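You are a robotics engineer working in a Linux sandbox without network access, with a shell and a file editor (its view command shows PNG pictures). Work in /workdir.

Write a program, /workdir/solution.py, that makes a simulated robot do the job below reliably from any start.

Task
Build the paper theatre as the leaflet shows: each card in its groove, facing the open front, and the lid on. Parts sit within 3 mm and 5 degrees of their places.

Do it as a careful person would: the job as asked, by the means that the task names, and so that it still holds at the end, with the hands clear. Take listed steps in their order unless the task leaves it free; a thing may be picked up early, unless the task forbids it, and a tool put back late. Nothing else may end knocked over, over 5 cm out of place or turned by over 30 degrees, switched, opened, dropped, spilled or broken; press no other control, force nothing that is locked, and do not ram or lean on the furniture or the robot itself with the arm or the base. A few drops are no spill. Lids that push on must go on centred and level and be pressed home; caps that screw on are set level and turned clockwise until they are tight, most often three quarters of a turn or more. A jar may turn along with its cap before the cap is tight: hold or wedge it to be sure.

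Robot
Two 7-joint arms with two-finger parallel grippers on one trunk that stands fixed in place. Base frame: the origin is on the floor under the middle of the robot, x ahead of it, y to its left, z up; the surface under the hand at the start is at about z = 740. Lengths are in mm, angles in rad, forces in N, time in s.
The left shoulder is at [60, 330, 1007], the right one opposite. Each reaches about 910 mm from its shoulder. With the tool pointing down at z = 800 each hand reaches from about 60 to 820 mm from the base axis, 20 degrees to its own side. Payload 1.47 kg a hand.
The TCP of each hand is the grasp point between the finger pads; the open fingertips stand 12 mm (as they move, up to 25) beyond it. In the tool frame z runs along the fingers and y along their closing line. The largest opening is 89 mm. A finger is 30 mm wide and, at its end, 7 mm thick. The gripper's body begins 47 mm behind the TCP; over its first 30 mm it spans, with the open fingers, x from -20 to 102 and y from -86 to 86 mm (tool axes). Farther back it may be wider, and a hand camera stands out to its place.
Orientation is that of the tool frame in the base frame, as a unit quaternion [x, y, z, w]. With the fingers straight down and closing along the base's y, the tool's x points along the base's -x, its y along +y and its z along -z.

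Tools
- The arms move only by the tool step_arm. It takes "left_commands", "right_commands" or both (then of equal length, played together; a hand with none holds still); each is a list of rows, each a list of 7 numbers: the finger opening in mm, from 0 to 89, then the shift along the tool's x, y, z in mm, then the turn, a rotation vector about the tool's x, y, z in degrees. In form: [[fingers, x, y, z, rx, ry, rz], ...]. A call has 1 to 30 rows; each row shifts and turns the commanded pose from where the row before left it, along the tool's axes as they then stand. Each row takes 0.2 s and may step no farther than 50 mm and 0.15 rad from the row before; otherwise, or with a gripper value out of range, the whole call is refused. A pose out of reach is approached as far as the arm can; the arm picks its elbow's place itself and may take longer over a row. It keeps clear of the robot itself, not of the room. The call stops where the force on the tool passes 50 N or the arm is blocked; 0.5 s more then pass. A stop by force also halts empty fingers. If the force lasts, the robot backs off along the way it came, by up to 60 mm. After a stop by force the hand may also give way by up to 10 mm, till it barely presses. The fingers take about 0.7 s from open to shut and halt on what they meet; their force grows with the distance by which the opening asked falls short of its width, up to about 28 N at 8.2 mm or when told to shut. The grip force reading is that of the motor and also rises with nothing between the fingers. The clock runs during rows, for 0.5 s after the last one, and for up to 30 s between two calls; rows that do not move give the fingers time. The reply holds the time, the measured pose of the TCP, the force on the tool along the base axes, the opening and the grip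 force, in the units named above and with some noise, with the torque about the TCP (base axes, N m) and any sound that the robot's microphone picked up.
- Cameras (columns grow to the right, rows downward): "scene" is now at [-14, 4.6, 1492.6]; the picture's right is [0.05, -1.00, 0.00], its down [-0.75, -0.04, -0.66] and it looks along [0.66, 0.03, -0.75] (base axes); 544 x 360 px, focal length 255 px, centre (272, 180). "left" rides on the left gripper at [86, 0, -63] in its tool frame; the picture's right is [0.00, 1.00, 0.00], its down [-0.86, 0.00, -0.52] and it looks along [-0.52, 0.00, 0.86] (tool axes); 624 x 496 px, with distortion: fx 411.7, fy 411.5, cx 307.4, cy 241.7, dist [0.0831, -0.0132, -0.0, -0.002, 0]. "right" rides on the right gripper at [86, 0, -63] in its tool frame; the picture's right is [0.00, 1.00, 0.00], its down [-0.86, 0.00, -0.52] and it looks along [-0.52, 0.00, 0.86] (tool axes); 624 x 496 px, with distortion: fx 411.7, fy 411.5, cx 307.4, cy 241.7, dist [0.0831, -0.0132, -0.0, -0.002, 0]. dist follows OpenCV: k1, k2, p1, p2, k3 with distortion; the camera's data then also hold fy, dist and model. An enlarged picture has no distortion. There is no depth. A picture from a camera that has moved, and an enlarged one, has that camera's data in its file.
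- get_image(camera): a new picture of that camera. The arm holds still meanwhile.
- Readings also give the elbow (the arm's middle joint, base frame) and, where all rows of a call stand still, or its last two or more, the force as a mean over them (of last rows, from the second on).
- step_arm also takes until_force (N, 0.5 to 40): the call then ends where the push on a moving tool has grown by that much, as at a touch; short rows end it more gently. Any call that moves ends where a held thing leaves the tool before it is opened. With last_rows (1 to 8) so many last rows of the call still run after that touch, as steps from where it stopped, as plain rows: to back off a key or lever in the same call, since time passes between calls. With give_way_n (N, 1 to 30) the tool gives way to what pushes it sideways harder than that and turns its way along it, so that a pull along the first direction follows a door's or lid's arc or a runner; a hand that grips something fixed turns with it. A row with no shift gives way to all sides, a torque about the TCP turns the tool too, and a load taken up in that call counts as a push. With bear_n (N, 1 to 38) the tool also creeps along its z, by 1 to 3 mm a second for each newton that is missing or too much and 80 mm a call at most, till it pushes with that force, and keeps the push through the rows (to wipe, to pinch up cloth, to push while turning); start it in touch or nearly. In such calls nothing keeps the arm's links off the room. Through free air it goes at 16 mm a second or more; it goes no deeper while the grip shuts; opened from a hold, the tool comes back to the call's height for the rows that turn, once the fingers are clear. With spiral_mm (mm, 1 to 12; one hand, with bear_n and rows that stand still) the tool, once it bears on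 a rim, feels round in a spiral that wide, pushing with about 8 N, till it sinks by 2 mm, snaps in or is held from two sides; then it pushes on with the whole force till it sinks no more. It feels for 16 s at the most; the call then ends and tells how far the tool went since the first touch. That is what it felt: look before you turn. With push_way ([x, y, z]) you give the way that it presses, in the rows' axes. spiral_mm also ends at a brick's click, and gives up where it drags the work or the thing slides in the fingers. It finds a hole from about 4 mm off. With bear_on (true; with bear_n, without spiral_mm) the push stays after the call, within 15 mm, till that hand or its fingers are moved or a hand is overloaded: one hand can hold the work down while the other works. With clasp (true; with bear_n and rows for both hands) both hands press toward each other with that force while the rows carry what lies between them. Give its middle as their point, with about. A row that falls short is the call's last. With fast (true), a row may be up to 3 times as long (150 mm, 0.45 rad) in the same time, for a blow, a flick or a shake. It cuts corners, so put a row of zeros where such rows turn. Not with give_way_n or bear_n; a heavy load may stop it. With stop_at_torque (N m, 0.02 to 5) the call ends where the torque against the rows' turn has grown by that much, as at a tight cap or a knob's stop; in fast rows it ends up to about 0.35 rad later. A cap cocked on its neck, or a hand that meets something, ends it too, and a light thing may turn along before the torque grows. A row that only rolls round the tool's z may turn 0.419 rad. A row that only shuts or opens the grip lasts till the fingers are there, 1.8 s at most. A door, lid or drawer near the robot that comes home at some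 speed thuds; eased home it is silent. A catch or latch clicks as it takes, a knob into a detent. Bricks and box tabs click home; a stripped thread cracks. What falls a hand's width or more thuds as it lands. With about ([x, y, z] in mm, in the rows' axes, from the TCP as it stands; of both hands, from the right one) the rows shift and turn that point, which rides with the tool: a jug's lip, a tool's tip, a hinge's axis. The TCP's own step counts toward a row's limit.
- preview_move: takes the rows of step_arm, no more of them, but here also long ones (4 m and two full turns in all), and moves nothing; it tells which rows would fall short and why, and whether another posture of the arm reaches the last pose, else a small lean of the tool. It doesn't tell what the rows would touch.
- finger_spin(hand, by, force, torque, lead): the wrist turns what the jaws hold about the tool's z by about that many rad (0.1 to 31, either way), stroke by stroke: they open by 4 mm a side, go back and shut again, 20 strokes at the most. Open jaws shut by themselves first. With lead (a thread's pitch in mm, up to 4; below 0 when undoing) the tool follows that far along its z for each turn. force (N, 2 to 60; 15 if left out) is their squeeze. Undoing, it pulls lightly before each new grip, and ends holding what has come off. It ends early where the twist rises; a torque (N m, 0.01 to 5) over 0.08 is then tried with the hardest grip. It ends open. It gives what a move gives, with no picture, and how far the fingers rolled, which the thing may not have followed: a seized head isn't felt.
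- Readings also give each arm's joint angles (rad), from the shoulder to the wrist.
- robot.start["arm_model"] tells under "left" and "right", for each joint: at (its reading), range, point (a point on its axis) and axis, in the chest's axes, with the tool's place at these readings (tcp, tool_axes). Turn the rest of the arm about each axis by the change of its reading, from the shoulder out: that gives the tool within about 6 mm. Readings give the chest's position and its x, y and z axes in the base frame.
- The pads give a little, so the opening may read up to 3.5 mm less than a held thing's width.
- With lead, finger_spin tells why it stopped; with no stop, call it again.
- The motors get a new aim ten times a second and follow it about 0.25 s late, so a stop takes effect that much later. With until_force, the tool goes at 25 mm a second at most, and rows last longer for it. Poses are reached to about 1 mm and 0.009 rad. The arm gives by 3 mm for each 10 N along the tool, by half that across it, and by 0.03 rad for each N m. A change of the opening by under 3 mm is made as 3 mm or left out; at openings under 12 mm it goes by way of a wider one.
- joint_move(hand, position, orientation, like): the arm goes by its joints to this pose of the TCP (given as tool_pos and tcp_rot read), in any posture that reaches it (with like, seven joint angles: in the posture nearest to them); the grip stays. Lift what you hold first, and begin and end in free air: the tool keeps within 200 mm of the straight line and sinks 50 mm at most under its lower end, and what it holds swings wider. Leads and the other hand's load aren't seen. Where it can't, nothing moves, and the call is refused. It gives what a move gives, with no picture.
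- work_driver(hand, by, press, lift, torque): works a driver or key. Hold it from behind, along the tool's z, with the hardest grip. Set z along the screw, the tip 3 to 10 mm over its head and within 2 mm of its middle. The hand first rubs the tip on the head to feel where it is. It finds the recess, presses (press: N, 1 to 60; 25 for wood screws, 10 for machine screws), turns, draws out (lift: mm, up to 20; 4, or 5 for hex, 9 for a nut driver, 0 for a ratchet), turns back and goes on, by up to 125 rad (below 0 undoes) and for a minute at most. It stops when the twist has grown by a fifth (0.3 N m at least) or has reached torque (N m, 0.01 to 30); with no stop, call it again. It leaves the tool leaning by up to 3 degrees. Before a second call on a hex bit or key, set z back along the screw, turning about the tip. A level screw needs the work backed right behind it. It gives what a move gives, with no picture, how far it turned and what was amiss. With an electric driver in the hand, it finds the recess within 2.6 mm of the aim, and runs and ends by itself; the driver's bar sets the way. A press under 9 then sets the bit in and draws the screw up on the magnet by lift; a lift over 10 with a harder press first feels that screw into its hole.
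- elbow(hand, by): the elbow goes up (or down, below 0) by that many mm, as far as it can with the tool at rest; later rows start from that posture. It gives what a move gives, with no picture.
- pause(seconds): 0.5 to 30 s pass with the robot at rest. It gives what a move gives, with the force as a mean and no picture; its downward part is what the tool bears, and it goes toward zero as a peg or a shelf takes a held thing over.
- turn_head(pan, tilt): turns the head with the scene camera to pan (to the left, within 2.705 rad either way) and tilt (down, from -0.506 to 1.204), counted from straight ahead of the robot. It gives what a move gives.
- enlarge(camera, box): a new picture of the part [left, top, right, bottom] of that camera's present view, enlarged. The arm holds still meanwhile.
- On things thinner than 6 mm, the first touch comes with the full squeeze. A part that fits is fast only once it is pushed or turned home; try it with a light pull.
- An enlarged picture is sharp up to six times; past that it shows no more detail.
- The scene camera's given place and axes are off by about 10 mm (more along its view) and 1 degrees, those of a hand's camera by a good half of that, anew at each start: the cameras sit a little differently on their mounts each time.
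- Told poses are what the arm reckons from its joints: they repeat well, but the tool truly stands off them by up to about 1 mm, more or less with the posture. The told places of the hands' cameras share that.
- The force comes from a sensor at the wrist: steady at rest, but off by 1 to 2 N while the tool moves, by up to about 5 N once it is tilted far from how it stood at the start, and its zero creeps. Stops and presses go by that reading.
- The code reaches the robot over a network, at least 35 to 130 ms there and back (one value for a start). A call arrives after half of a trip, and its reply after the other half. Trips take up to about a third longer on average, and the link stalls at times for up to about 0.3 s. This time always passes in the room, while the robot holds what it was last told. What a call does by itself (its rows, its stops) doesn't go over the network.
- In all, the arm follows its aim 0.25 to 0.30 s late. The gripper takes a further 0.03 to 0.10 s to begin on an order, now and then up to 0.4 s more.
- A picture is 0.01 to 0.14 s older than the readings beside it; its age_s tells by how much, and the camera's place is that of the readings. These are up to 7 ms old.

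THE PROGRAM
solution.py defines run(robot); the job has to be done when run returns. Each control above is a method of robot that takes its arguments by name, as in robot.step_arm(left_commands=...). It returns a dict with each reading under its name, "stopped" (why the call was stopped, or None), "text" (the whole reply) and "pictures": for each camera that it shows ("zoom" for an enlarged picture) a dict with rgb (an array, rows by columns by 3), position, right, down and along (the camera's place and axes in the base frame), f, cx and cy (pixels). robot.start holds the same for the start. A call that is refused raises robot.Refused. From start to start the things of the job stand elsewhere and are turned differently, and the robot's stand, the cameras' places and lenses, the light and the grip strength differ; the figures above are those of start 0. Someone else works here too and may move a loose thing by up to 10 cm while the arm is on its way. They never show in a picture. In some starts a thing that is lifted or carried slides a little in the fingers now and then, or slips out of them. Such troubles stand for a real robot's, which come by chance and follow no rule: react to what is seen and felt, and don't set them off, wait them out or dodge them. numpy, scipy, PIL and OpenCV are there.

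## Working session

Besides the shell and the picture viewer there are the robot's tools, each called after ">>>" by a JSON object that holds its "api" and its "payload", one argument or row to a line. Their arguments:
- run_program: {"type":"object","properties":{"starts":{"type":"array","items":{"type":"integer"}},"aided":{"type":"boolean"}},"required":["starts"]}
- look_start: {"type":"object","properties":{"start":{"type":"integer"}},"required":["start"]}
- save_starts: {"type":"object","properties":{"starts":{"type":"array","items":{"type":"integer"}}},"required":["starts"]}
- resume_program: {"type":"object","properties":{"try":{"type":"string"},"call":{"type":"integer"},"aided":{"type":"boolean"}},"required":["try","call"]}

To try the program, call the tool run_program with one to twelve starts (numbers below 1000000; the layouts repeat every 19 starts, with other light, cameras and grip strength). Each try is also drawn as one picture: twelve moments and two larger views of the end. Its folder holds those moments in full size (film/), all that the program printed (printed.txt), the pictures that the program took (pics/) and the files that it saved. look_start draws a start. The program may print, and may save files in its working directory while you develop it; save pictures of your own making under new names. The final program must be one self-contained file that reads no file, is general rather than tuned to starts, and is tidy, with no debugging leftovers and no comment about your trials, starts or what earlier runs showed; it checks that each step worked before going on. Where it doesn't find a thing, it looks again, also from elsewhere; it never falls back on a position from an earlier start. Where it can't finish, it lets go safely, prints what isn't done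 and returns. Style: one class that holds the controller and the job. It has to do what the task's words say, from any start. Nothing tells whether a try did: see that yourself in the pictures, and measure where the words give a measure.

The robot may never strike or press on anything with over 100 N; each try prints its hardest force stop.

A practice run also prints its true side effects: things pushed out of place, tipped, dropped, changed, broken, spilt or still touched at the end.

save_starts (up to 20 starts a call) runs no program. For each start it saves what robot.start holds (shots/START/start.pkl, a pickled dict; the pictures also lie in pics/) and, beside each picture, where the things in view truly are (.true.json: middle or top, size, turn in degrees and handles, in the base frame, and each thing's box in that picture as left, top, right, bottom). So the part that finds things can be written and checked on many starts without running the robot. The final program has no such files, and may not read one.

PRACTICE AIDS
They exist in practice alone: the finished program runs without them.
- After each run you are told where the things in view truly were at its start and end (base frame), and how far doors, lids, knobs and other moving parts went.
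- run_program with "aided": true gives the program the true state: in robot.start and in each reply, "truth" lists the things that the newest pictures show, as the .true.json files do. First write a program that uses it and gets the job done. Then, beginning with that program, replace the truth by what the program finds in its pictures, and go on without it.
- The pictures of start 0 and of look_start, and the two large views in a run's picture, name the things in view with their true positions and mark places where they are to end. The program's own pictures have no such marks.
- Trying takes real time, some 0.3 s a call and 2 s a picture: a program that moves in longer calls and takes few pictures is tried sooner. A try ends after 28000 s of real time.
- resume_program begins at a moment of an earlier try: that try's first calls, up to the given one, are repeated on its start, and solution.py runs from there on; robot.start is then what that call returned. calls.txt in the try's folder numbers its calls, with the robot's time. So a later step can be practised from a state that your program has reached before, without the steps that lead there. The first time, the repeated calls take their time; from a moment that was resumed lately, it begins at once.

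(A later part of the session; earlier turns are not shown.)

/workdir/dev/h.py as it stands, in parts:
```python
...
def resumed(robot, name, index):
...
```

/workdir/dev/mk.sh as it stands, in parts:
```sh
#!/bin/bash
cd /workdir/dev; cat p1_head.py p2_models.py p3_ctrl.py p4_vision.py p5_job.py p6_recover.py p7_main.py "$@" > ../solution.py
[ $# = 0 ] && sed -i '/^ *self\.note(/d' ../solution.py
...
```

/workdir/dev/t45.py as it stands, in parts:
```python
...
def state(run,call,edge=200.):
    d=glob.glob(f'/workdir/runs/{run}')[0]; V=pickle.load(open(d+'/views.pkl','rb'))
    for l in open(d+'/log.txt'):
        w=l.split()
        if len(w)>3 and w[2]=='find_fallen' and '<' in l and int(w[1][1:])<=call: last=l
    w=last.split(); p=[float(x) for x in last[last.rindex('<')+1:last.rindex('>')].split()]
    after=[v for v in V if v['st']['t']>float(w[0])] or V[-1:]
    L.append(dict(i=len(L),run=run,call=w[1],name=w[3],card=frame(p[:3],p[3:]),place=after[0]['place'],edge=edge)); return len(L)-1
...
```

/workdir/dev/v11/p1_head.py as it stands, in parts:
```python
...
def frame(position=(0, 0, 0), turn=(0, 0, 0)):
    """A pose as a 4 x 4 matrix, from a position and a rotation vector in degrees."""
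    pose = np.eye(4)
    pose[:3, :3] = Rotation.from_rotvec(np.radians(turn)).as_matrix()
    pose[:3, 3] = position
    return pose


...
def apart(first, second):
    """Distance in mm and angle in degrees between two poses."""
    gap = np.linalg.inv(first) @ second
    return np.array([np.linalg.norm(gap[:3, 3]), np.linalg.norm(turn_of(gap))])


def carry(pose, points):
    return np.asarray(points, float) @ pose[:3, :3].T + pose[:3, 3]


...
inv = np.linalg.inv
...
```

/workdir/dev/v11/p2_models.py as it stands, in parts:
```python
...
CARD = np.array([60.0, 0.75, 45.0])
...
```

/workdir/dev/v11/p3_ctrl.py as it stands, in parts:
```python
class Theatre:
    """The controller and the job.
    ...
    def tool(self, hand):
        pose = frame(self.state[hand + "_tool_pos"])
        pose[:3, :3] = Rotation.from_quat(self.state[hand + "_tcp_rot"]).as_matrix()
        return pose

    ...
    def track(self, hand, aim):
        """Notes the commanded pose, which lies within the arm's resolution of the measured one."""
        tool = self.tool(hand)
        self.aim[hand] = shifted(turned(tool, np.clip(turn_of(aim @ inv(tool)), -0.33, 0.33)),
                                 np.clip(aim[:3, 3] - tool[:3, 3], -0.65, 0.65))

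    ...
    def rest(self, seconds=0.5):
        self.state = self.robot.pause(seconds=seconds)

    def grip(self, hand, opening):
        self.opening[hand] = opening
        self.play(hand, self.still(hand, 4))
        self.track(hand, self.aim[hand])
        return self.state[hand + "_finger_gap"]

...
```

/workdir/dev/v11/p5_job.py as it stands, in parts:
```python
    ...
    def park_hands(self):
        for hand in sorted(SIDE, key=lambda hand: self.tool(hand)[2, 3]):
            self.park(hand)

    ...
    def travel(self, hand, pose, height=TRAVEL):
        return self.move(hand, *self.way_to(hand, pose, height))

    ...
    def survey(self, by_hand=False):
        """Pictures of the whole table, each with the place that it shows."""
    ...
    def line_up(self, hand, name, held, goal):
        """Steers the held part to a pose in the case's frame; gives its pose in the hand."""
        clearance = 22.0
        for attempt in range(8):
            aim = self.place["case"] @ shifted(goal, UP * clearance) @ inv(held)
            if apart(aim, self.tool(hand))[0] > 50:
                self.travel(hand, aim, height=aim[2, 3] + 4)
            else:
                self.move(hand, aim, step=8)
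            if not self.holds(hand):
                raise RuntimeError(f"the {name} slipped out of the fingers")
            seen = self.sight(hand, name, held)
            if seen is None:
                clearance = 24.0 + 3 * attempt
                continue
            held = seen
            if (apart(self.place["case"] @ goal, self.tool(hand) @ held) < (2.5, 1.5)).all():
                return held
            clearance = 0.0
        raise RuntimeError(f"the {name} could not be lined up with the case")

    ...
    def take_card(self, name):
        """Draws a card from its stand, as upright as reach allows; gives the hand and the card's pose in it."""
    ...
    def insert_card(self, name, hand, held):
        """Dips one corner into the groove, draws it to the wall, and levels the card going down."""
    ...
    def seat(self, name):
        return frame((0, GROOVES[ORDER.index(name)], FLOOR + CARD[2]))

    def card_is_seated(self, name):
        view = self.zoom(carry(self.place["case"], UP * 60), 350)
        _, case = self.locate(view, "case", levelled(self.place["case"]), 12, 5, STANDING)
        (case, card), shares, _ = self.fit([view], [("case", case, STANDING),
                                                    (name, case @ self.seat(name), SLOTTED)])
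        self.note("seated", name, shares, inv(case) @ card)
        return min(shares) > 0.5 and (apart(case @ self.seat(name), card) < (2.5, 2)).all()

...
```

```bash
cd /workdir/runs; grep -H "blocked (" 0[6-9]*/log.txt | sed 's/ F \[.*//' | cut -c1-150; sed -n 366,372p 095_start382/calls.txt; grep -c "hand_over" 0[6-9]*/log.txt | awk -F: '{s+=$2} END {print s}'
```

```text
095_start382/log.txt:   STOP #368 step_arm: stopped in row 17 (right hand): the arm was blocked (forearm on something o
095_start387/log.txt:   STOP #409 step_arm: stopped in row 9 (left hand): the arm was blocked (hand on something outsid
366 739.9 s step_arm
367 741.6 s step_arm
368 747.2 s step_arm
369 748.3 s pause
370 752.0 s joint_move
371 753.3 s step_arm
372 754.6 s step_arm
240
```

View /workdir/runs/095_start382/film.png

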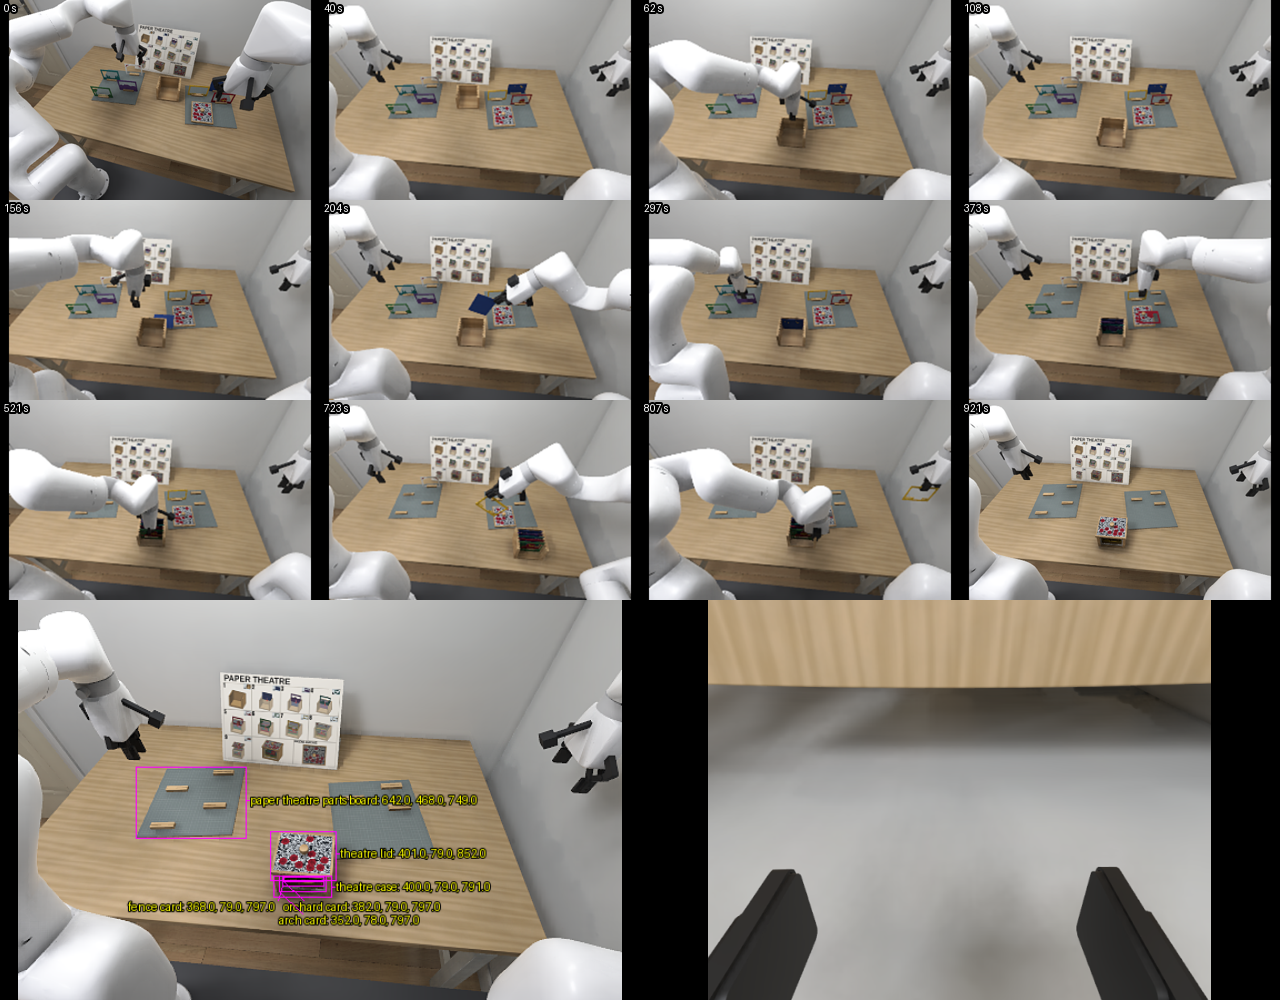

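```bash
cd /workdir/dev; python3 - <<'E'
s=open('p5_job.py').read()
s=s.replace("""                clearance = 24.0 + 3 * attempt
                continue
""","""                self.raise_elbow(hand)
                clearance = 24.0 + 3 * attempt
                continue
""")
open('p5_job.py','w').write(s)
s=open('p3_ctrl.py').read()
s=s.replace('''    def grip(self, hand, opening):''','''    def raise_elbow(self, hand):
        """Takes the elbow out of the head's view, with the tool at rest."""
        with suppress(self.robot.Refused):
            self.state = self.robot.elbow(hand=hand, by=100)
        self.track(hand, self.aim[hand])

    def grip(self, hand, opening):''')
open('p3_ctrl.py','w').write(s)
E
cat > x31.py <<'E'
_re = Theatre.raise_elbow
def _re2(self, hand):
    a = self.state[hand + '_elbow']; p = self.tool(hand); _re(self, hand); self.note('ELBOW', a, self.state[hand + '_elbow'], apart(p, self.tool(hand)), self.state['text'][:200].replace('\n', ' '))
Theatre.raise_elbow = _re2
def _run(robot):
    t = resumed(robot, '095_start383', 40)
    held = frame((9.75, 0.05, 52.17), (-0.56, 178.87, -0.16))
    t.insert_card('sky', 'left', held); t.park_hands(); print(t.card_is_seated('sky'))
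    t.models["case"]["boxes"].append(carry(t.seat('sky'), [-CARD, CARD])); t.waiting.remove('sky')
    t.survey(); hand, held = t.take_card('mountain')
    t.travel(hand, t.place['case'] @ frame((0, 27, 180)) @ inv(held)); t.raise_elbow(hand); t.raise_elbow(hand); t.insert_card('mountain', hand, held); t.park_hands(); print(t.card_is_seated('mountain'))
E
./mk.sh debug.py h.py x31.py; sed -n 94,99p ../runs/095_start383/calls.txt
```

```text
1938 ../solution.py
94 201.4 s step_arm
95 201.4 s enlarge
96 204.0 s step_arm
97 204.1 s enlarge
98 204.2 s get_image
99 204.5 s enlarge
```

>>> {"api": "resume_program", "payload": {
  "try": "095_start383",
  "call": 96,
  "aided": true
}}

```text
start 383: the program ran to its end; ended at 269 s after 44 calls; force stops 0; side effects: none; picture: runs/096_start383/film.png
truly, at the start (base frame, mm): theatre case middle [615.0, 78.0, 791.0], turned -67.0 degrees; sky card middle [676.0, -262.0, 791.0], turned -92.0 degrees; mountain card middle [579.0, 294.0, 791.0], turned -88.0 degrees; pine card middle [654.0, 437.0, 791.0], turned -88.0 degrees; cottage card middle [581.0, -263.0, 791.0], turned -92.0 degrees; orchard card middle [499.0, 431.0, 791.0], turned -88.0 degrees; fence card middle [631.0, -125.0, 791.0], turned -92.0 degrees; arch card middle [737.0, 300.0, 791.0], turned -88.0 degrees; theatre lid middle [487.0, -129.0, 763.0], turned -92.0 degrees; paper theatre parts board middle [618.0, 366.0, 749.0], turned -88.0 degrees
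truly, at the end (base frame, mm): theatre case middle [464.0, 49.0, 791.0], turned -99.0 degrees; sky card middle [506.0, 43.0, 797.0], turned -99.0 degrees; mountain card middle [491.0, 45.0, 797.0], turned -99.0 degrees; pine card middle [654.0, 437.0, 791.0], turned -88.0 degrees; cottage card middle [581.0, -263.0, 791.0], turned -92.0 degrees; orchard card middle [499.0, 431.0, 791.0], turned -88.0 degrees; fence card middle [632.0, -125.0, 791.0], turned -92.0 degrees; arch card middle [738.0, 300.0, 791.0], turned -88.0 degrees; theatre lid middle [488.0, -129.0, 763.0], turned -92.0 degrees; paper theatre parts board middle [618.0, 366.0, 749.0], turned -88.0 degrees; paper theatre parts board middle [565.0, -188.0, 749.0], turned -92.0 degrees
True
True
```

```bash
cd /workdir/dev; grep -E "ELBOW|sight|STOP" ../runs/096_start383/log.txt | cut -c1-330
```

```text
208.7 #6 ELBOW [80.90 125.00 1222.20] [121.90 222.00 1276.90] [0.79 0.00] t: 208.7 left_tool_pos: [494.0, 44.8, 970.6] left_tcp_rot: [0.703, 0.71, 0.031, -0.031] left_wrist_force: [0.3, -0.3, 0.6] left_torque: [0.04, 0.06, 0.01] left_finger_gap: 1.7 left_gripper_force: 24.0
209.9 #9 sight sky [0.96 0.87] <-13.84 27.93 179.50 -0.32 3.85 9.49> <10.34 0.47 53.43 -0.01 178.86 -0.11> <464.81 50.46 739.63 0.11 -0.04 -98.94>
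212.2 #12 sight sky [0.96 0.88] <1.11 41.85 156.87 0.21 4.21 0.08> <10.55 -0.03 53.27 -0.05 178.94 -0.22> <464.45 50.24 739.70 0.09 -0.05 -98.90>
249.3 #31 ELBOW [149.10 287.90 1287.90] [149.10 287.90 1287.90] [0.14 0.11] t: 249.3 left_tool_pos: [491.3, 45.9, 969.5] left_tcp_rot: [-0.651, 0.759, 0.001, 0.001] left_wrist_force: [0.1, 0.3, 0.3] left_torque: [-0.05, 0.03, 0.01] left_finger_gap: 1.3 left_gripper_force: 23.
250.2 #32 ELBOW [149.10 287.90 1287.90] [149.10 287.90 1287.90] [0.00 0.11] t: 250.2 left_tool_pos: [491.3, 45.9, 969.5] left_tcp_rot: [-0.651, 0.759, 0.001, 0.0] left_wrist_force: [0.2, 0.3, 0.3] left_torque: [-0.05, 0.04, 0.01] left_finger_gap: 1.3 left_gripper_force: 23.1 
251.4 #35 sight mountain [0.95 0.96] <2.21 27.31 178.83 -0.10 4.20 0.39> <0.46 -0.12 49.89 179.90 -0.20 0.62> <464.59 50.60 739.95 0.11 0.04 -98.95>
253.4 #38 sight mountain [0.96 0.97] <1.28 27.18 156.76 -0.01 4.16 -0.14> <0.41 -0.20 49.64 179.94 -0.13 0.56> <464.51 50.55 740.01 0.06 0.09 -98.95>
```

```bash
cd /workdir/dev; sed -n 215,400p p2_models.py; ./mk.sh; awk 'length>120' ../solution.py; python3 unused.py; python3 -m pyflakes ../solution.py 2>&1 | head; grep -n "note(" ../solution.py; grep -n "open(\|truth\|pickle" ../solution.py
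```

```text
        image = view["image"]
        logs = np.log(image + 8)
        red, blue = logs[..., 0] - logs[..., 1], logs[..., 2] - logs[..., 1]
        if name == "light":
            result = logs[..., 1]
        elif name == "warm":
            result = (image[..., 0] - image[..., 2]) / 100
        elif name == "arch":
            bright = np.clip((logs[..., 1] - np.median(logs[..., 1]) + 0.6) / 0.9, 0, 1)
            result = bright * np.clip(2.4 - np.hypot(red, blue) / 0.11, 0, 1)
        elif name == "white":
            wooden = (tone(view, "wood") > 0.5) & (image[..., 1] > 70)
            off = [value - (np.median(value[wooden]) if wooden.any() else usual)
                   for value, usual in ((red, 0.14), (blue, -0.23), (logs[..., 1], 5.0))]
            result = np.clip(2.5 - np.hypot((off[0] + 0.125) / 0.022, (off[1] - 0.2) / 0.04), 0, 1) * (off[2] > -0.6)
            result[image.min(2) > 230] = 1
        else:
            size = norm(COLOURS[name])
            a, b = np.array(COLOURS[name]) / size
            depth, off = (red * a + blue * b) / size, red * b - blue * a
            result = np.clip(depth / 0.3 - 1.2, 0, 1) * np.exp(-(off / 0.24) ** 4)
        view["tones"][name] = result.astype(np.float32)
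    return view["tones"][name]


def edge_field(view, blur):
    """Strength and doubled direction of the edges between wooden surfaces and their ground."""
    light = tone(view, "light")
    dx, dy = (cv2.Sobel(light, cv2.CV_32F, *order) / 8 for order in ((1, 0), (0, 1)))
    power = cv2.GaussianBlur(dx * dx + dy * dy, (0, 0), 1.0) + 0.015 ** 2
    field = np.dstack([dx * dx - dy * dy, 2 * dx * dy]) / power[..., None]
    wooden = cv2.dilate(cv2.GaussianBlur(tone(view, "wood"), (0, 0), 1.5), np.ones((5, 5)))
    return cv2.GaussianBlur(field * wooden[..., None], (0, 0), blur) * blur ** 0.5


def find_edges(view, model, pixels, normals, polarity, reach):
    """Offset along each normal to the likeliest edge within reach, and that edge's weight."""
    steps = np.arange(-reach - 2, reach + 2.01, 0.5)
    tangents = normals[:, ::-1] * (1, -1)
    grid = (pixels[:, None, None] + steps[:, None, None] * normals[:, None, None]
            + np.linspace(-2.5, 2.5, 5)[:, None] * tangents[:, None, None])
    profile = sample(view["image"], grid).mean(2) @ model["channels"]
    slope = norm(profile[:, 2:] - profile[:, :-2], axis=2)[:, 1:-1]
    shade = sample(tone(view, model["tone"]), grid).mean(2)
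    agrees = ((shade[:, 4:] - shade[:, :-4]) * polarity[:, None] > 0.02) | (polarity == 0)[:, None]
    steps, middle = steps[3:-3], slope[:, 1:-1]
    peak = (middle >= slope[:, :-2]) & (middle > slope[:, 2:]) & agrees[:, 1:-1] & (middle > 2)
    score = peak * np.minimum(middle, 10 + 0.15 * middle) * np.exp(-1.5 * (steps / reach) ** 2)
    rows, best = np.arange(len(pixels)), score.argmax(1)
    before, top, after = (slope[rows, best + i] for i in range(3))
    offset = steps[best] + 0.25 * (before - after) / np.minimum(before - 2 * top + after, -1e-6)
    found = score.max(1) > 0
    return np.where(found, offset, 0.0), found * np.minimum(top / 8, 1)


def colour_distance(view, name):
    """Each pixel's distance from a card's colour, in radians; below zero inside that colour."""
    mask = (tone(view, "white" if name == "arch" else name) > 0.45).astype(np.uint8)
    mask = cv2.morphologyEx(mask, cv2.MORPH_OPEN, np.ones((3, 3)))
    outside, inside = (cv2.distanceTransform(part, cv2.DIST_L2, 5) for part in (1 - mask, mask))
    return np.clip(outside - inside, -200, 200) / view["focal"][0]


def fit_outline(field, low, step, seeds):
    """Card poses whose outlines lie where a distance on a grid is zero, the best first."""
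    random = np.random.default_rng(0)
    outline = np.vstack([card_ring(0, 9), card_ring(-7, 4)])

    def cost(places, turns):
        cells = (places[..., None, :] + outline @ turns.swapaxes(-1, -2) - low) / step
        cells = np.clip(cells + 0.5, 0, np.array(field.shape) - 1).astype(int)
        gaps = field[cells[..., 0], cells[..., 1], cells[..., 2]]
        return np.abs(gaps[..., :36]).mean(-1) + np.clip(4 - gaps[..., 36:], 0, 8).mean(-1)

    turns = Rotation.random(4000, random_state=1).as_matrix()
    places = seeds[random.integers(len(seeds), size=4000)] - turns[:, :, 0] * random.uniform(-60, 60, (4000, 1))
    places -= turns[:, :, 2] * CARD[2]
    for reach, count in zip(np.geomspace(16, 1, 36), np.geomspace(600, 30, 36).astype(int)):
        chosen = np.argsort(cost(places, turns))[:count]
        noise = random.normal(size=(count, 24, 6)) * random.uniform(0, reach, (count, 24, 1))
        noise[:, 0] = 0
        swings = Rotation.from_rotvec(noise[..., 3:].reshape(-1, 3) / 50).as_matrix().reshape(count, 24, 3, 3)
        places, turns = places[chosen, None] + noise[..., :3], swings @ turns[chosen, None]
        best = np.arange(count), cost(places, turns).argmin(1)
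        places, turns = places[best], turns[best]
    poses = np.tile(np.eye(4), (len(places), 1, 1))
    poses[:, :3, :3], poses[:, :3, 3] = turns, places
    return poses[np.argsort(cost(places, turns))]


@cache
def hand_outline(opening):
    """Points on the hand's surface, with the layer of the relief that each is tried against."""
    half, tip = opening / 2, fingertip(opening)
    knuckle = 51 + 0.55 * opening - 0.0017 * opening ** 2
    finger = [(half, tip), (half + 3.3, tip), (half + 6.5, tip), (half + 13.5, tip - 8.5),
              (half, tip - 20), (half + 13.5, tip - 25), (half + 17, tip - 44)]
    fine = [(x, s * y, z) for x in np.linspace(-15, 15, 6) for s in (-1, 1) for y, z in finger]
    fine += [(x, y, tip) for x in (-15, 0, 15) for y in np.linspace(-half, half, 7)[1:-1]]
    coarse = [(0, s * y, z) for s in (-1, 1)
              for y, z in np.linspace((half + 20, tip - 50), (knuckle - 5, tip - 64 - opening / 8), 3)]
    coarse += [(0, s * (knuckle - 8), -68) for s in (-1, 1)]
    coarse += [(x, y, z) for y in np.linspace(-44, 44, 6)
               for x, z in ((-16, -50), (2, -50), (20, -50), (-28, -95), (28, -95), (-28, -120), (28, -120))]
    coarse += [(x, y, z) for y in (-15, 15)
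               for x, z in ((-54, -86), (-54, -118), (46, -105), (64, -85), (82, -66), (100, -76))]
    coarse += [(x, y, z) for x, y in product((-32, 32), repeat=2) for z in (-150, -190, -230, -280)]
    coarse += [(x, y, z) for x, y in ((45, 0), (0, 45), (-45, 0), (0, -45)) for z in (-130, -170, -210, -250)]
    return np.array(fine + coarse, np.float32), np.repeat([0, 1], [len(fine), len(coarse)])


def relief_of(solids):
    """Heights over the floor plan, as a fine and a coarse layer, of solids given as (pose, boxes)."""
    heights = np.zeros(PLAN_SIZE, np.float32)
    blocks = [carry(pose, list(product(*np.transpose(box)))) for pose, boxes in solids for box in boxes]
    for corners in sorted(blocks, key=lambda corners: corners[:, 2].max()):
        cells = np.round((corners[:, 1::-1] - PLAN_LOW[::-1]) * 16 / CELL).astype(np.int32)
        cv2.fillConvexPoly(heights, cv2.convexHull(cells), float(corners[:, 2].max()), shift=4)
    return np.array([cv2.dilate(heights, cv2.getStructuringElement(cv2.MORPH_ELLIPSE, (size, size))) + lift
                     for size, lift in ((3, 0), (13, 8))])


def height_at(relief, points, layers=0):
    cells = np.clip((points[..., :2] - PLAN_LOW) / CELL + 0.5, 0, np.array(PLAN_SIZE) - 1).astype(int)
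    return relief[layers, cells[..., 0], cells[..., 1]]


def headroom(relief, poses, points, layers=0):
    """How far the lowest of some points, carried by each of the poses, stays over the relief."""
    points = points @ poses[..., :3, :3].swapaxes(-1, -2) + poses[..., None, :3, 3]
    return (points[..., 2] - height_at(relief, points, layers)).min(-1)


def card_ring(inset, count):
    """Points round a card, that far inside its outline."""
    return rectangle(CARD[0] - inset, CARD[2] - inset, count)[:, [0, 2, 1]]


def heading(way):
    return np.degrees(np.arctan2(way[1], way[0]))


def settled(relief, place, yaw):
    """The pose in which a card comes to rest when it is laid flat over a place."""
    points = carry(upright(place, yaw), np.mgrid[-56:56:13j, -41:41:10j, :1].reshape(3, -1).T)
    points[:, 2] = height_at(relief, points)
    planes = ConvexHull([*points, (*place[:2], -100)]).equations
    planes = planes[planes[:, 2] > 0.01]
    heights = -(planes[:, :2] @ place[:2] + planes[:, 3]) / planes[:, 2]
    flat = upright((*place[:2], heights.min() + CARD[1]), yaw) @ frame(turn=(90, 0, 0))
    return turned(flat, np.degrees(np.cross(UP, planes[heights.argmin(), :3])))


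def card_edge(edge):
    """The middle of a card's top (0) or further edges, with x along the edge and z outward."""
    return frame(turn=(0, 90 * edge, 0)) @ frame((0, 0, CARD[0 if edge % 2 else 2]))


def edge_hold(edge, flip, offset=0.0, skew=0.0, bend=0.0, depth=PINCH, aside=0.0):
    """The tool on a card's edge: skewed within the card's plane, bent out of it, tips at a depth."""
    return (card_edge(edge) @ frame((offset, 0, 0), (0, skew, 0)) @ frame(turn=(-bend, 0, 0))
            @ pointing_down((0, aside, FINGERTIP - depth), flip))


def card_holds():
    """The ways to take a fallen card. A pinch takes an edge between the pads.

    A scoop puts one pad under a raised edge or corner, at an angle to the card.
    """
    holds = []
    for edge, flip in product(range(4), (0, 180)):
        half = CARD[2 if edge % 2 else 0]
        jaws = [(*jaw, depth) for jaw in ((14, 0), (28, 0), (28, -12), (28, 12)) for depth in (PINCH, 8)]
        for offset, skew, (opening, bend, depth) in product(
                np.linspace(10 - half, half - 10, 9), (-40, -20, 0, 20, 40), jaws + [(14, -20, 6), (14, 20, 6)]):
            cost = abs(offset) / 4 + abs(skew) / 2 + 2 * abs(bend) + (28 - opening) / 2 + 3 * (PINCH - depth)
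            holds.append(Hold(cost, opening, depth, 0, edge_hold(edge, flip, offset, skew, bend, depth)))
        spots = [(offset, 0) for offset in np.linspace(-half, half, 11)]
        spots += [(end * half, end * skew) for end in (-1, 1) for skew in (22, 45)]
        for (offset, skew), bend, depth in product(spots, range(12, 48, 5), (14, 10, 7, 5, 3)):
            if depth >= DEEP or (abs(offset) < half - 15 and depth * np.sin(np.radians(bend)) > 1.9):
                cost = 40 + abs(offset) * 3 / depth + abs(skew) / 2 + bend + 200 / depth
                opening = 24 if depth * np.tan(np.radians(bend)) > 11 else 18
                pose = edge_hold(edge, flip, offset, skew, bend, depth, opening / 2 - 0.5)
                holds.append(Hold(cost, opening, depth, CARD[0 if edge % 2 else 2] * 2, pose))
    return holds
1772 ../solution.py
unused top ['__init__', 'run']
python3.13: No module named pyflakes
```

```bash
cd /workdir/dev; cp ../solution.py final_097.py; mkdir -p v12; cp p1_head.py p2_models.py p3_ctrl.py p4_vision.py p5_job.py p6_recover.py p7_main.py v12/
```

```text
(no output)
```

>>> {"api": "run_program", "payload": {
  "starts": [1001,1002,1003,1004,1005,1006,1007,1008,1009,1010,1011,1012]
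}}

```text
start 1001: the program ran to its end; ended at 407 s after 199 calls; force stops 0; side effects: none; picture: runs/097_start1001/film.png
truly, at the start (base frame, mm): theatre case middle [707.0, 52.0, 791.0], turned 20.0 degrees; sky card middle [753.0, -347.0, 791.0], turned -97.0 degrees; mountain card middle [618.0, 260.0, 791.0], turned -91.0 degrees; pine card middle [700.0, 399.0, 791.0], turned -91.0 degrees; cottage card middle [658.0, -340.0, 791.0], turned -97.0 degrees; orchard card middle [545.0, 401.0, 791.0], turned -91.0 degrees; fence card middle [720.0, -207.0, 791.0], turned -97.0 degrees; arch card middle [776.0, 257.0, 791.0], turned -91.0 degrees; theatre lid middle [577.0, -199.0, 763.0], turned -97.0 degrees; paper theatre parts board middle [649.0, -264.0, 749.0], turned -97.0 degrees
truly, at the end (base frame, mm): theatre case middle [449.0, 30.0, 791.0], turned -90.0 degrees; sky card middle [491.0, 30.0, 797.0], turned -90.0 degrees; mountain card middle [476.0, 31.0, 797.0], turned -90.0 degrees; pine card middle [461.0, 31.0, 797.0], turned -90.0 degrees; cottage card middle [446.0, 31.0, 797.0], turned -90.0 degrees; orchard card middle [431.0, 30.0, 797.0], turned -90.0 degrees; fence card middle [416.0, 31.0, 797.0], turned -90.0 degrees; arch card middle [401.0, 31.0, 797.0], turned -90.0 degrees; theatre lid middle [450.0, 31.0, 852.0], turned -90.0 degrees; paper theatre parts board middle [660.0, 329.0, 749.0], turned -91.0 degrees; paper theatre parts board middle [649.0, -264.0, 749.0], turned -97.0 degrees
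The theatre is built.

start 1002: the program ran to its end; ended at 408 s after 200 calls; force stops 0; side effects: none; picture: runs/097_start1002/film.png
truly, at the start (base frame, mm): theatre case middle [706.0, 27.0, 791.0], turned -24.0 degrees; sky card middle [789.0, -358.0, 791.0], turned -84.0 degrees; mountain card middle [673.0, 213.0, 791.0], turned -91.0 degrees; pine card middle [755.0, 352.0, 791.0], turned -91.0 degrees; cottage card middle [695.0, -372.0, 791.0], turned -84.0 degrees; orchard card middle [600.0, 354.0, 791.0], turned -91.0 degrees; fence card middle [726.0, -228.0, 791.0], turned -84.0 degrees; arch card middle [831.0, 212.0, 791.0], turned -91.0 degrees; theatre lid middle [594.0, -263.0, 763.0], turned -176.0 degrees; paper theatre parts board middle [669.0, -300.0, 749.0], turned -84.0 degrees
truly, at the end (base frame, mm): theatre case middle [448.0, 29.0, 791.0], turned -89.0 degrees; sky card middle [490.0, 29.0, 797.0], turned -89.0 degrees; mountain card middle [475.0, 29.0, 797.0], turned -89.0 degrees; pine card middle [460.0, 29.0, 797.0], turned -89.0 degrees; cottage card middle [445.0, 29.0, 797.0], turned -89.0 degrees; orchard card middle [430.0, 28.0, 797.0], turned -89.0 degrees; fence card middle [415.0, 28.0, 797.0], turned -89.0 degrees; arch card middle [400.0, 28.0, 797.0], turned -89.0 degrees; theatre lid middle [449.0, 29.0, 852.0], turned -89.0 degrees; paper theatre parts board middle [666.0, -300.0, 749.0], turned -84.0 degrees; paper theatre parts board middle [708.0, 282.0, 749.0], turned -91.0 degrees
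The theatre is built.

start 1003: the program ran to its end; ended at 412 s after 199 calls; force stops 0; side effects: none; picture: runs/097_start1003/film.png
truly, at the start (base frame, mm): theatre case middle [666.0, 2.0, 791.0], turned 69.0 degrees; sky card middle [735.0, -326.0, 791.0], turned -78.0 degrees; mountain card middle [614.0, 227.0, 791.0], turned -85.0 degrees; pine card middle [681.0, 373.0, 791.0], turned -85.0 degrees; cottage card middle [643.0, -352.0, 791.0], turned -78.0 degrees; orchard card middle [527.0, 360.0, 791.0], turned -85.0 degrees; fence card middle [657.0, -205.0, 791.0], turned -78.0 degrees; arch card middle [771.0, 240.0, 791.0], turned -85.0 degrees; theatre lid middle [519.0, -246.0, 763.0], turned -78.0 degrees; paper theatre parts board middle [609.0, -282.0, 749.0], turned -78.0 degrees
truly, at the end (base frame, mm): theatre case middle [450.0, 29.0, 791.0], turned -90.0 degrees; sky card middle [491.0, 29.0, 797.0], turned -90.0 degrees; mountain card middle [476.0, 30.0, 797.0], turned -90.0 degrees; pine card middle [462.0, 30.0, 797.0], turned -90.0 degrees; cottage card middle [446.0, 29.0, 797.0], turned -90.0 degrees; orchard card middle [431.0, 30.0, 797.0], turned -90.0 degrees; fence card middle [416.0, 30.0, 797.0], turned -90.0 degrees; arch card middle [402.0, 29.0, 797.0], turned -90.0 degrees; theatre lid middle [450.0, 30.0, 852.0], turned -90.0 degrees; paper theatre parts board middle [609.0, -282.0, 749.0], turned -78.0 degrees; paper theatre parts board middle [649.0, 300.0, 749.0], turned -85.0 degrees
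The theatre is built.

start 1004: the program ran to its end; ended at 399 s after 199 calls; force stops 0; side effects: none; picture: runs/097_start1004/film.png
truly, at the start (base frame, mm): theatre case middle [649.0, 115.0, 791.0], turned 148.0 degrees; sky card middle [719.0, -261.0, 791.0], turned -92.0 degrees; mountain card middle [566.0, 311.0, 791.0], turned -91.0 degrees; pine card middle [648.0, 450.0, 791.0], turned -91.0 degrees; cottage card middle [624.0, -263.0, 791.0], turned -92.0 degrees; orchard card middle [493.0, 452.0, 791.0], turned -91.0 degrees; fence card middle [673.0, -124.0, 791.0], turned -92.0 degrees; arch card middle [724.0, 309.0, 791.0], turned -91.0 degrees; theatre lid middle [529.0, -130.0, 763.0], turned -92.0 degrees; paper theatre parts board middle [607.0, -187.0, 749.0], turned -92.0 degrees
truly, at the end (base frame, mm): theatre case middle [429.0, 49.0, 791.0], turned -89.0 degrees; sky card middle [471.0, 50.0, 797.0], turned -89.0 degrees; mountain card middle [456.0, 50.0, 797.0], turned -89.0 degrees; pine card middle [441.0, 50.0, 797.0], turned -90.0 degrees; cottage card middle [426.0, 49.0, 797.0], turned -89.0 degrees; orchard card middle [411.0, 50.0, 797.0], turned -89.0 degrees; fence card middle [396.0, 49.0, 797.0], turned -89.0 degrees; arch card middle [381.0, 49.0, 797.0], turned -89.0 degrees; theatre lid middle [430.0, 49.0, 852.0], turned -89.0 degrees; paper theatre parts board middle [608.0, 380.0, 749.0], turned -91.0 degrees; paper theatre parts board middle [607.0, -187.0, 749.0], turned -92.0 degrees
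The theatre is built.

start 1005: the program ran to its end; ended at 402 s after 199 calls; force stops 0; side effects: none; picture: runs/097_start1005/film.png
truly, at the start (base frame, mm): theatre case middle [626.0, 99.0, 791.0], turned 125.0 degrees; sky card middle [708.0, -260.0, 791.0], turned -92.0 degrees; mountain card middle [564.0, 303.0, 791.0], turned -88.0 degrees; pine card middle [640.0, 445.0, 791.0], turned -88.0 degrees; cottage card middle [613.0, -262.0, 791.0], turned -92.0 degrees; orchard card middle [485.0, 441.0, 791.0], turned -88.0 degrees; fence card middle [662.0, -124.0, 791.0], turned -92.0 degrees; arch card middle [722.0, 307.0, 791.0], turned -88.0 degrees; theatre lid middle [518.0, -130.0, 763.0], turned -92.0 degrees; paper theatre parts board middle [603.0, 374.0, 749.0], turned -88.0 degrees; paper theatre parts board middle [597.0, -187.0, 749.0], turned -92.0 degrees
truly, at the end (base frame, mm): theatre case middle [449.0, 61.0, 791.0], turned -91.0 degrees; sky card middle [491.0, 61.0, 797.0], turned -90.0 degrees; mountain card middle [476.0, 60.0, 797.0], turned -91.0 degrees; pine card middle [461.0, 61.0, 797.0], turned -90.0 degrees; cottage card middle [446.0, 61.0, 797.0], turned -91.0 degrees; orchard card middle [431.0, 62.0, 797.0], turned -91.0 degrees; fence card middle [416.0, 62.0, 797.0], turned -91.0 degrees; arch card middle [402.0, 62.0, 797.0], turned -91.0 degrees; theatre lid middle [450.0, 61.0, 852.0], turned -91.0 degrees; paper theatre parts board middle [603.0, 374.0, 749.0], turned -88.0 degrees; paper theatre parts board middle [597.0, -187.0, 749.0], turned -92.0 degrees
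The theatre is built.

start 1006: the program ran to its end; ended at 401 s after 200 calls; force stops 0; side effects: none; picture: runs/097_start1006/film.png
truly, at the start (base frame, mm): theatre case middle [621.0, 55.0, 791.0], turned 66.0 degrees; sky card middle [686.0, -332.0, 791.0], turned -104.0 degrees; mountain card middle [577.0, 270.0, 791.0], turned -90.0 degrees; pine card middle [657.0, 410.0, 791.0], turned -90.0 degrees; cottage card middle [593.0, -314.0, 791.0], turned -104.0 degrees; orchard card middle [502.0, 410.0, 791.0], turned -90.0 degrees; fence card middle [671.0, -189.0, 791.0], turned -104.0 degrees; arch card middle [735.0, 270.0, 791.0], turned -90.0 degrees; theatre lid middle [529.0, -164.0, 763.0], turned -104.0 degrees; paper theatre parts board middle [593.0, -237.0, 749.0], turned -104.0 degrees; paper theatre parts board middle [618.0, 340.0, 749.0], turned -90.0 degrees
truly, at the end (base frame, mm): theatre case middle [449.0, 29.0, 791.0], turned -90.0 degrees; sky card middle [491.0, 29.0, 797.0], turned -90.0 degrees; mountain card middle [476.0, 29.0, 797.0], turned -90.0 degrees; pine card middle [461.0, 29.0, 797.0], turned -90.0 degrees; cottage card middle [446.0, 29.0, 797.0], turned -90.0 degrees; orchard card middle [431.0, 29.0, 797.0], turned -91.0 degrees; fence card middle [417.0, 29.0, 797.0], turned -90.0 degrees; arch card middle [401.0, 29.0, 797.0], turned -91.0 degrees; theatre lid middle [450.0, 28.0, 852.0], turned -90.0 degrees; paper theatre parts board middle [618.0, 340.0, 749.0], turned -90.0 degrees; paper theatre parts board middle [594.0, -237.0, 749.0], turned -104.0 degrees
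The theatre is built.

start 1007: the program ran to its end; ended at 397 s after 198 calls; force stops 0; side effects: none; picture: runs/097_start1007/film.png
truly, at the start (base frame, mm): theatre case middle [691.0, 50.0, 791.0], turned -29.0 degrees; sky card middle [714.0, -336.0, 791.0], turned -97.0 degrees; mountain card middle [607.0, 251.0, 791.0], turned -97.0 degrees; pine card middle [704.0, 380.0, 791.0], turned -97.0 degrees; cottage card middle [619.0, -330.0, 791.0], turned -97.0 degrees; orchard card middle [550.0, 399.0, 791.0], turned -97.0 degrees; fence card middle [680.0, -196.0, 791.0], turned -97.0 degrees; arch card middle [764.0, 231.0, 791.0], turned -97.0 degrees; theatre lid middle [536.0, -189.0, 763.0], turned -97.0 degrees; paper theatre parts board middle [609.0, -253.0, 749.0], turned -97.0 degrees
truly, at the end (base frame, mm): theatre case middle [452.0, 29.0, 791.0], turned -90.0 degrees; sky card middle [493.0, 29.0, 797.0], turned -90.0 degrees; mountain card middle [478.0, 28.0, 797.0], turned -90.0 degrees; pine card middle [463.0, 28.0, 797.0], turned -90.0 degrees; cottage card middle [448.0, 28.0, 797.0], turned -90.0 degrees; orchard card middle [434.0, 29.0, 797.0], turned -90.0 degrees; fence card middle [419.0, 28.0, 797.0], turned -90.0 degrees; arch card middle [404.0, 29.0, 797.0], turned -90.0 degrees; theatre lid middle [452.0, 29.0, 852.0], turned -90.0 degrees; paper theatre parts board middle [657.0, 315.0, 749.0], turned -97.0 degrees; paper theatre parts board middle [609.0, -253.0, 749.0], turned -97.0 degrees
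The theatre is built.

start 1008: the program ran to its end; ended at 405 s after 196 calls; force stops 0; side effects: none; picture: runs/097_start1008/film.png
truly, at the start (base frame, mm): theatre case middle [598.0, 101.0, 791.0], turned -139.0 degrees; sky card middle [670.0, -292.0, 791.0], turned -90.0 degrees; mountain card middle [576.0, 284.0, 791.0], turned -84.0 degrees; pine card middle [642.0, 431.0, 791.0], turned -84.0 degrees; cottage card middle [575.0, -296.0, 791.0], turned -90.0 degrees; orchard card middle [488.0, 416.0, 791.0], turned -84.0 degrees; fence card middle [621.0, -157.0, 791.0], turned -90.0 degrees; arch card middle [734.0, 299.0, 791.0], turned -84.0 degrees; theatre lid middle [477.0, -166.0, 763.0], turned -90.0 degrees; paper theatre parts board middle [611.0, 358.0, 749.0], turned -84.0 degrees; paper theatre parts board middle [557.0, -221.0, 749.0], turned -90.0 degrees
truly, at the end (base frame, mm): theatre case middle [450.0, 28.0, 791.0], turned -90.0 degrees; sky card middle [492.0, 28.0, 797.0], turned -90.0 degrees; mountain card middle [477.0, 28.0, 797.0], turned -90.0 degrees; pine card middle [461.0, 29.0, 797.0], turned -90.0 degrees; cottage card middle [446.0, 28.0, 797.0], turned -90.0 degrees; orchard card middle [431.0, 28.0, 797.0], turned -90.0 degrees; fence card middle [417.0, 28.0, 797.0], turned -90.0 degrees; arch card middle [401.0, 28.0, 797.0], turned -90.0 degrees; theatre lid middle [450.0, 29.0, 852.0], turned -90.0 degrees; paper theatre parts board middle [611.0, 358.0, 749.0], turned -84.0 degrees; paper theatre parts board middle [557.0, -221.0, 749.0], turned -90.0 degrees
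The theatre is built.

start 1009: the program ran to its end; ended at 399 s after 199 calls; force stops 0; side effects: none; picture: runs/097_start1009/film.png
truly, at the start (base frame, mm): theatre case middle [648.0, 136.0, 791.0], turned -84.0 degrees; sky card middle [747.0, -169.0, 791.0], turned -81.0 degrees; mountain card middle [609.0, 393.0, 791.0], turned -83.0 degrees; pine card middle [672.0, 542.0, 791.0], turned -83.0 degrees; cottage card middle [654.0, -188.0, 791.0], turned -81.0 degrees; orchard card middle [518.0, 524.0, 791.0], turned -83.0 degrees; fence card middle [678.0, -43.0, 791.0], turned -81.0 degrees; arch card middle [766.0, 412.0, 791.0], turned -83.0 degrees; theatre lid middle [550.0, -82.0, 763.0], turned -173.0 degrees; paper theatre parts board middle [642.0, 468.0, 749.0], turned -83.0 degrees; paper theatre parts board middle [624.0, -117.0, 749.0], turned -81.0 degrees; paper theatre leaflet middle [927.0, 225.0, 873.0], turned -92.0 degrees
truly, at the end (base frame, mm): theatre case middle [401.0, 77.0, 791.0], turned -89.0 degrees; sky card middle [443.0, 78.0, 797.0], turned -89.0 degrees; mountain card middle [427.0, 78.0, 797.0], turned -89.0 degrees; pine card middle [413.0, 78.0, 797.0], turned -89.0 degrees; cottage card middle [397.0, 78.0, 797.0], turned -89.0 degrees; orchard card middle [383.0, 77.0, 797.0], turned -90.0 degrees; fence card middle [367.0, 77.0, 797.0], turned -89.0 degrees; arch card middle [352.0, 77.0, 797.0], turned -89.0 degrees; theatre lid middle [401.0, 78.0, 852.0], turned -89.0 degrees; paper theatre parts board middle [642.0, 468.0, 749.0], turned -83.0 degrees
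The theatre is built.

start 1010: the program ran to its end; ended at 544 s after 263 calls; force stops 0; side effects: none; picture: runs/097_start1010/film.png
truly, at the start (base frame, mm): theatre case middle [615.0, 78.0, 791.0], turned -67.0 degrees; sky card middle [676.0, -262.0, 791.0], turned -92.0 degrees; mountain card middle [579.0, 294.0, 791.0], turned -88.0 degrees; pine card middle [654.0, 437.0, 791.0], turned -88.0 degrees; cottage card middle [581.0, -263.0, 791.0], turned -92.0 degrees; orchard card middle [499.0, 431.0, 791.0], turned -88.0 degrees; fence card middle [631.0, -125.0, 791.0], turned -92.0 degrees; arch card middle [737.0, 300.0, 791.0], turned -88.0 degrees; theatre lid middle [487.0, -129.0, 763.0], turned -92.0 degrees; paper theatre parts board middle [565.0, -188.0, 749.0], turned -92.0 degrees
truly, at the end (base frame, mm): theatre case middle [450.0, 60.0, 791.0], turned -90.0 degrees; pine card middle [462.0, 60.0, 797.0], turned -90.0 degrees; cottage card middle [446.0, 60.0, 797.0], turned -90.0 degrees; orchard card middle [432.0, 60.0, 797.0], turned -90.0 degrees; fence card middle [417.0, 61.0, 797.0], turned -90.0 degrees; arch card middle [402.0, 60.0, 797.0], turned -90.0 degrees; theatre lid middle [450.0, 61.0, 852.0], turned -90.0 degrees; paper theatre parts board middle [618.0, 366.0, 749.0], turned -88.0 degrees; paper theatre parts board middle [565.0, -188.0, 749.0], turned -92.0 degrees
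Trying again, as the cottage card slipped out of the fingers.
Trying again, as the arch slipped out of the fingers.
The theatre is built.

start 1011: the program ran to its end; ended at 402 s after 199 calls; force stops 0; side effects: none; picture: runs/097_start1011/film.png
truly, at the start (base frame, mm): theatre case middle [640.0, 72.0, 791.0], turned 116.0 degrees; sky card middle [693.0, -284.0, 791.0], turned -97.0 degrees; mountain card middle [571.0, 312.0, 791.0], turned -92.0 degrees; pine card middle [657.0, 449.0, 791.0], turned -92.0 degrees; cottage card middle [598.0, -277.0, 791.0], turned -97.0 degrees; orchard card middle [503.0, 455.0, 791.0], turned -92.0 degrees; fence card middle [660.0, -144.0, 791.0], turned -97.0 degrees; arch card middle [729.0, 305.0, 791.0], turned -92.0 degrees; theatre lid middle [516.0, -136.0, 763.0], turned -97.0 degrees; paper theatre parts board middle [616.0, 380.0, 749.0], turned -92.0 degrees; paper theatre parts board middle [589.0, -201.0, 749.0], turned -97.0 degrees
truly, at the end (base frame, mm): theatre case middle [439.0, 51.0, 791.0], turned -90.0 degrees; sky card middle [481.0, 52.0, 797.0], turned -90.0 degrees; mountain card middle [466.0, 52.0, 797.0], turned -90.0 degrees; pine card middle [451.0, 51.0, 797.0], turned -90.0 degrees; cottage card middle [436.0, 51.0, 797.0], turned -90.0 degrees; orchard card middle [421.0, 52.0, 797.0], turned -90.0 degrees; fence card middle [406.0, 52.0, 797.0], turned -90.0 degrees; arch card middle [391.0, 52.0, 797.0], turned -90.0 degrees; theatre lid middle [440.0, 51.0, 852.0], turned -90.0 degrees; paper theatre parts board middle [616.0, 380.0, 749.0], turned -92.0 degrees; paper theatre parts board middle [588.0, -201.0, 749.0], turned -97.0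 degrees
The theatre is built.

start 1012: the program ran to its end; ended at 428 s after 201 calls; force stops 0; side effects: none; picture: runs/097_start1012/film.png
truly, at the start (base frame, mm): theatre case middle [712.0, 101.0, 791.0], turned 119.0 degrees; sky card middle [825.0, -277.0, 791.0], turned -83.0 degrees; mountain card middle [660.0, 319.0, 791.0], turned -93.0 degrees; pine card middle [747.0, 455.0, 791.0], turned -93.0 degrees; cottage card middle [732.0, -294.0, 791.0], turned -83.0 degrees; orchard card middle [592.0, 463.0, 791.0], turned -93.0 degrees; fence card middle [758.0, -150.0, 791.0], turned -83.0 degrees; arch card middle [818.0, 311.0, 791.0], turned -93.0 degrees; theatre lid middle [617.0, -178.0, 763.0], turned -83.0 degrees
truly, at the end (base frame, mm): theatre case middle [450.0, 31.0, 791.0], turned -90.0 degrees; sky card middle [492.0, 31.0, 797.0], turned -90.0 degrees; mountain card middle [477.0, 31.0, 797.0], turned -90.0 degrees; pine card middle [462.0, 31.0, 797.0], turned -90.0 degrees; cottage card middle [447.0, 31.0, 797.0], turned -90.0 degrees; orchard card middle [432.0, 31.0, 797.0], turned -90.0 degrees; fence card middle [416.0, 32.0, 797.0], turned -90.0 degrees; arch card middle [401.0, 31.0, 797.0], turned -90.0 degrees; theatre lid middle [450.0, 32.0, 852.0], turned -90.0 degrees; paper theatre parts board middle [703.0, 387.0, 749.0], turned -93.0 degrees; paper theatre parts board middle [699.0, -224.0, 749.0], turned -82.0 degrees
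The theatre is built.
```

```bash
cd /workdir; cmp solution.py dev/final_097.py && echo same; wc -l solution.py; grep -nE "open\(|pickle|np\.load|imread|imwrite|truth|\.json" solution.py | head; ls runs | tail -14; ls runs/097_start1010; ls runs/097_start1010/film; cat runs/097_start1010/printed.txt | tail -40
```

```text
same
1772 solution.py
095_start391
096_start383
097_start1001
097_start1002
097_start1003
097_start1004
097_start1005
097_start1006
097_start1007
097_start1008
097_start1009
097_start1010
097_start1011
097_start1012
calls.txt
film
film.png
pics
printed.txt
solution.py
00_0s.png
01_26s.png
02_49s.png
03_76s.png
04_103s.png
05_136s.png
06_173s.png
07_220s.png
08_278s.png
09_347s.png
10_440s.png
11_544s.png
Trying again, as the cottage card slipped out of the fingers.
Trying again, as the arch slipped out of the fingers.
The theatre is built.
```

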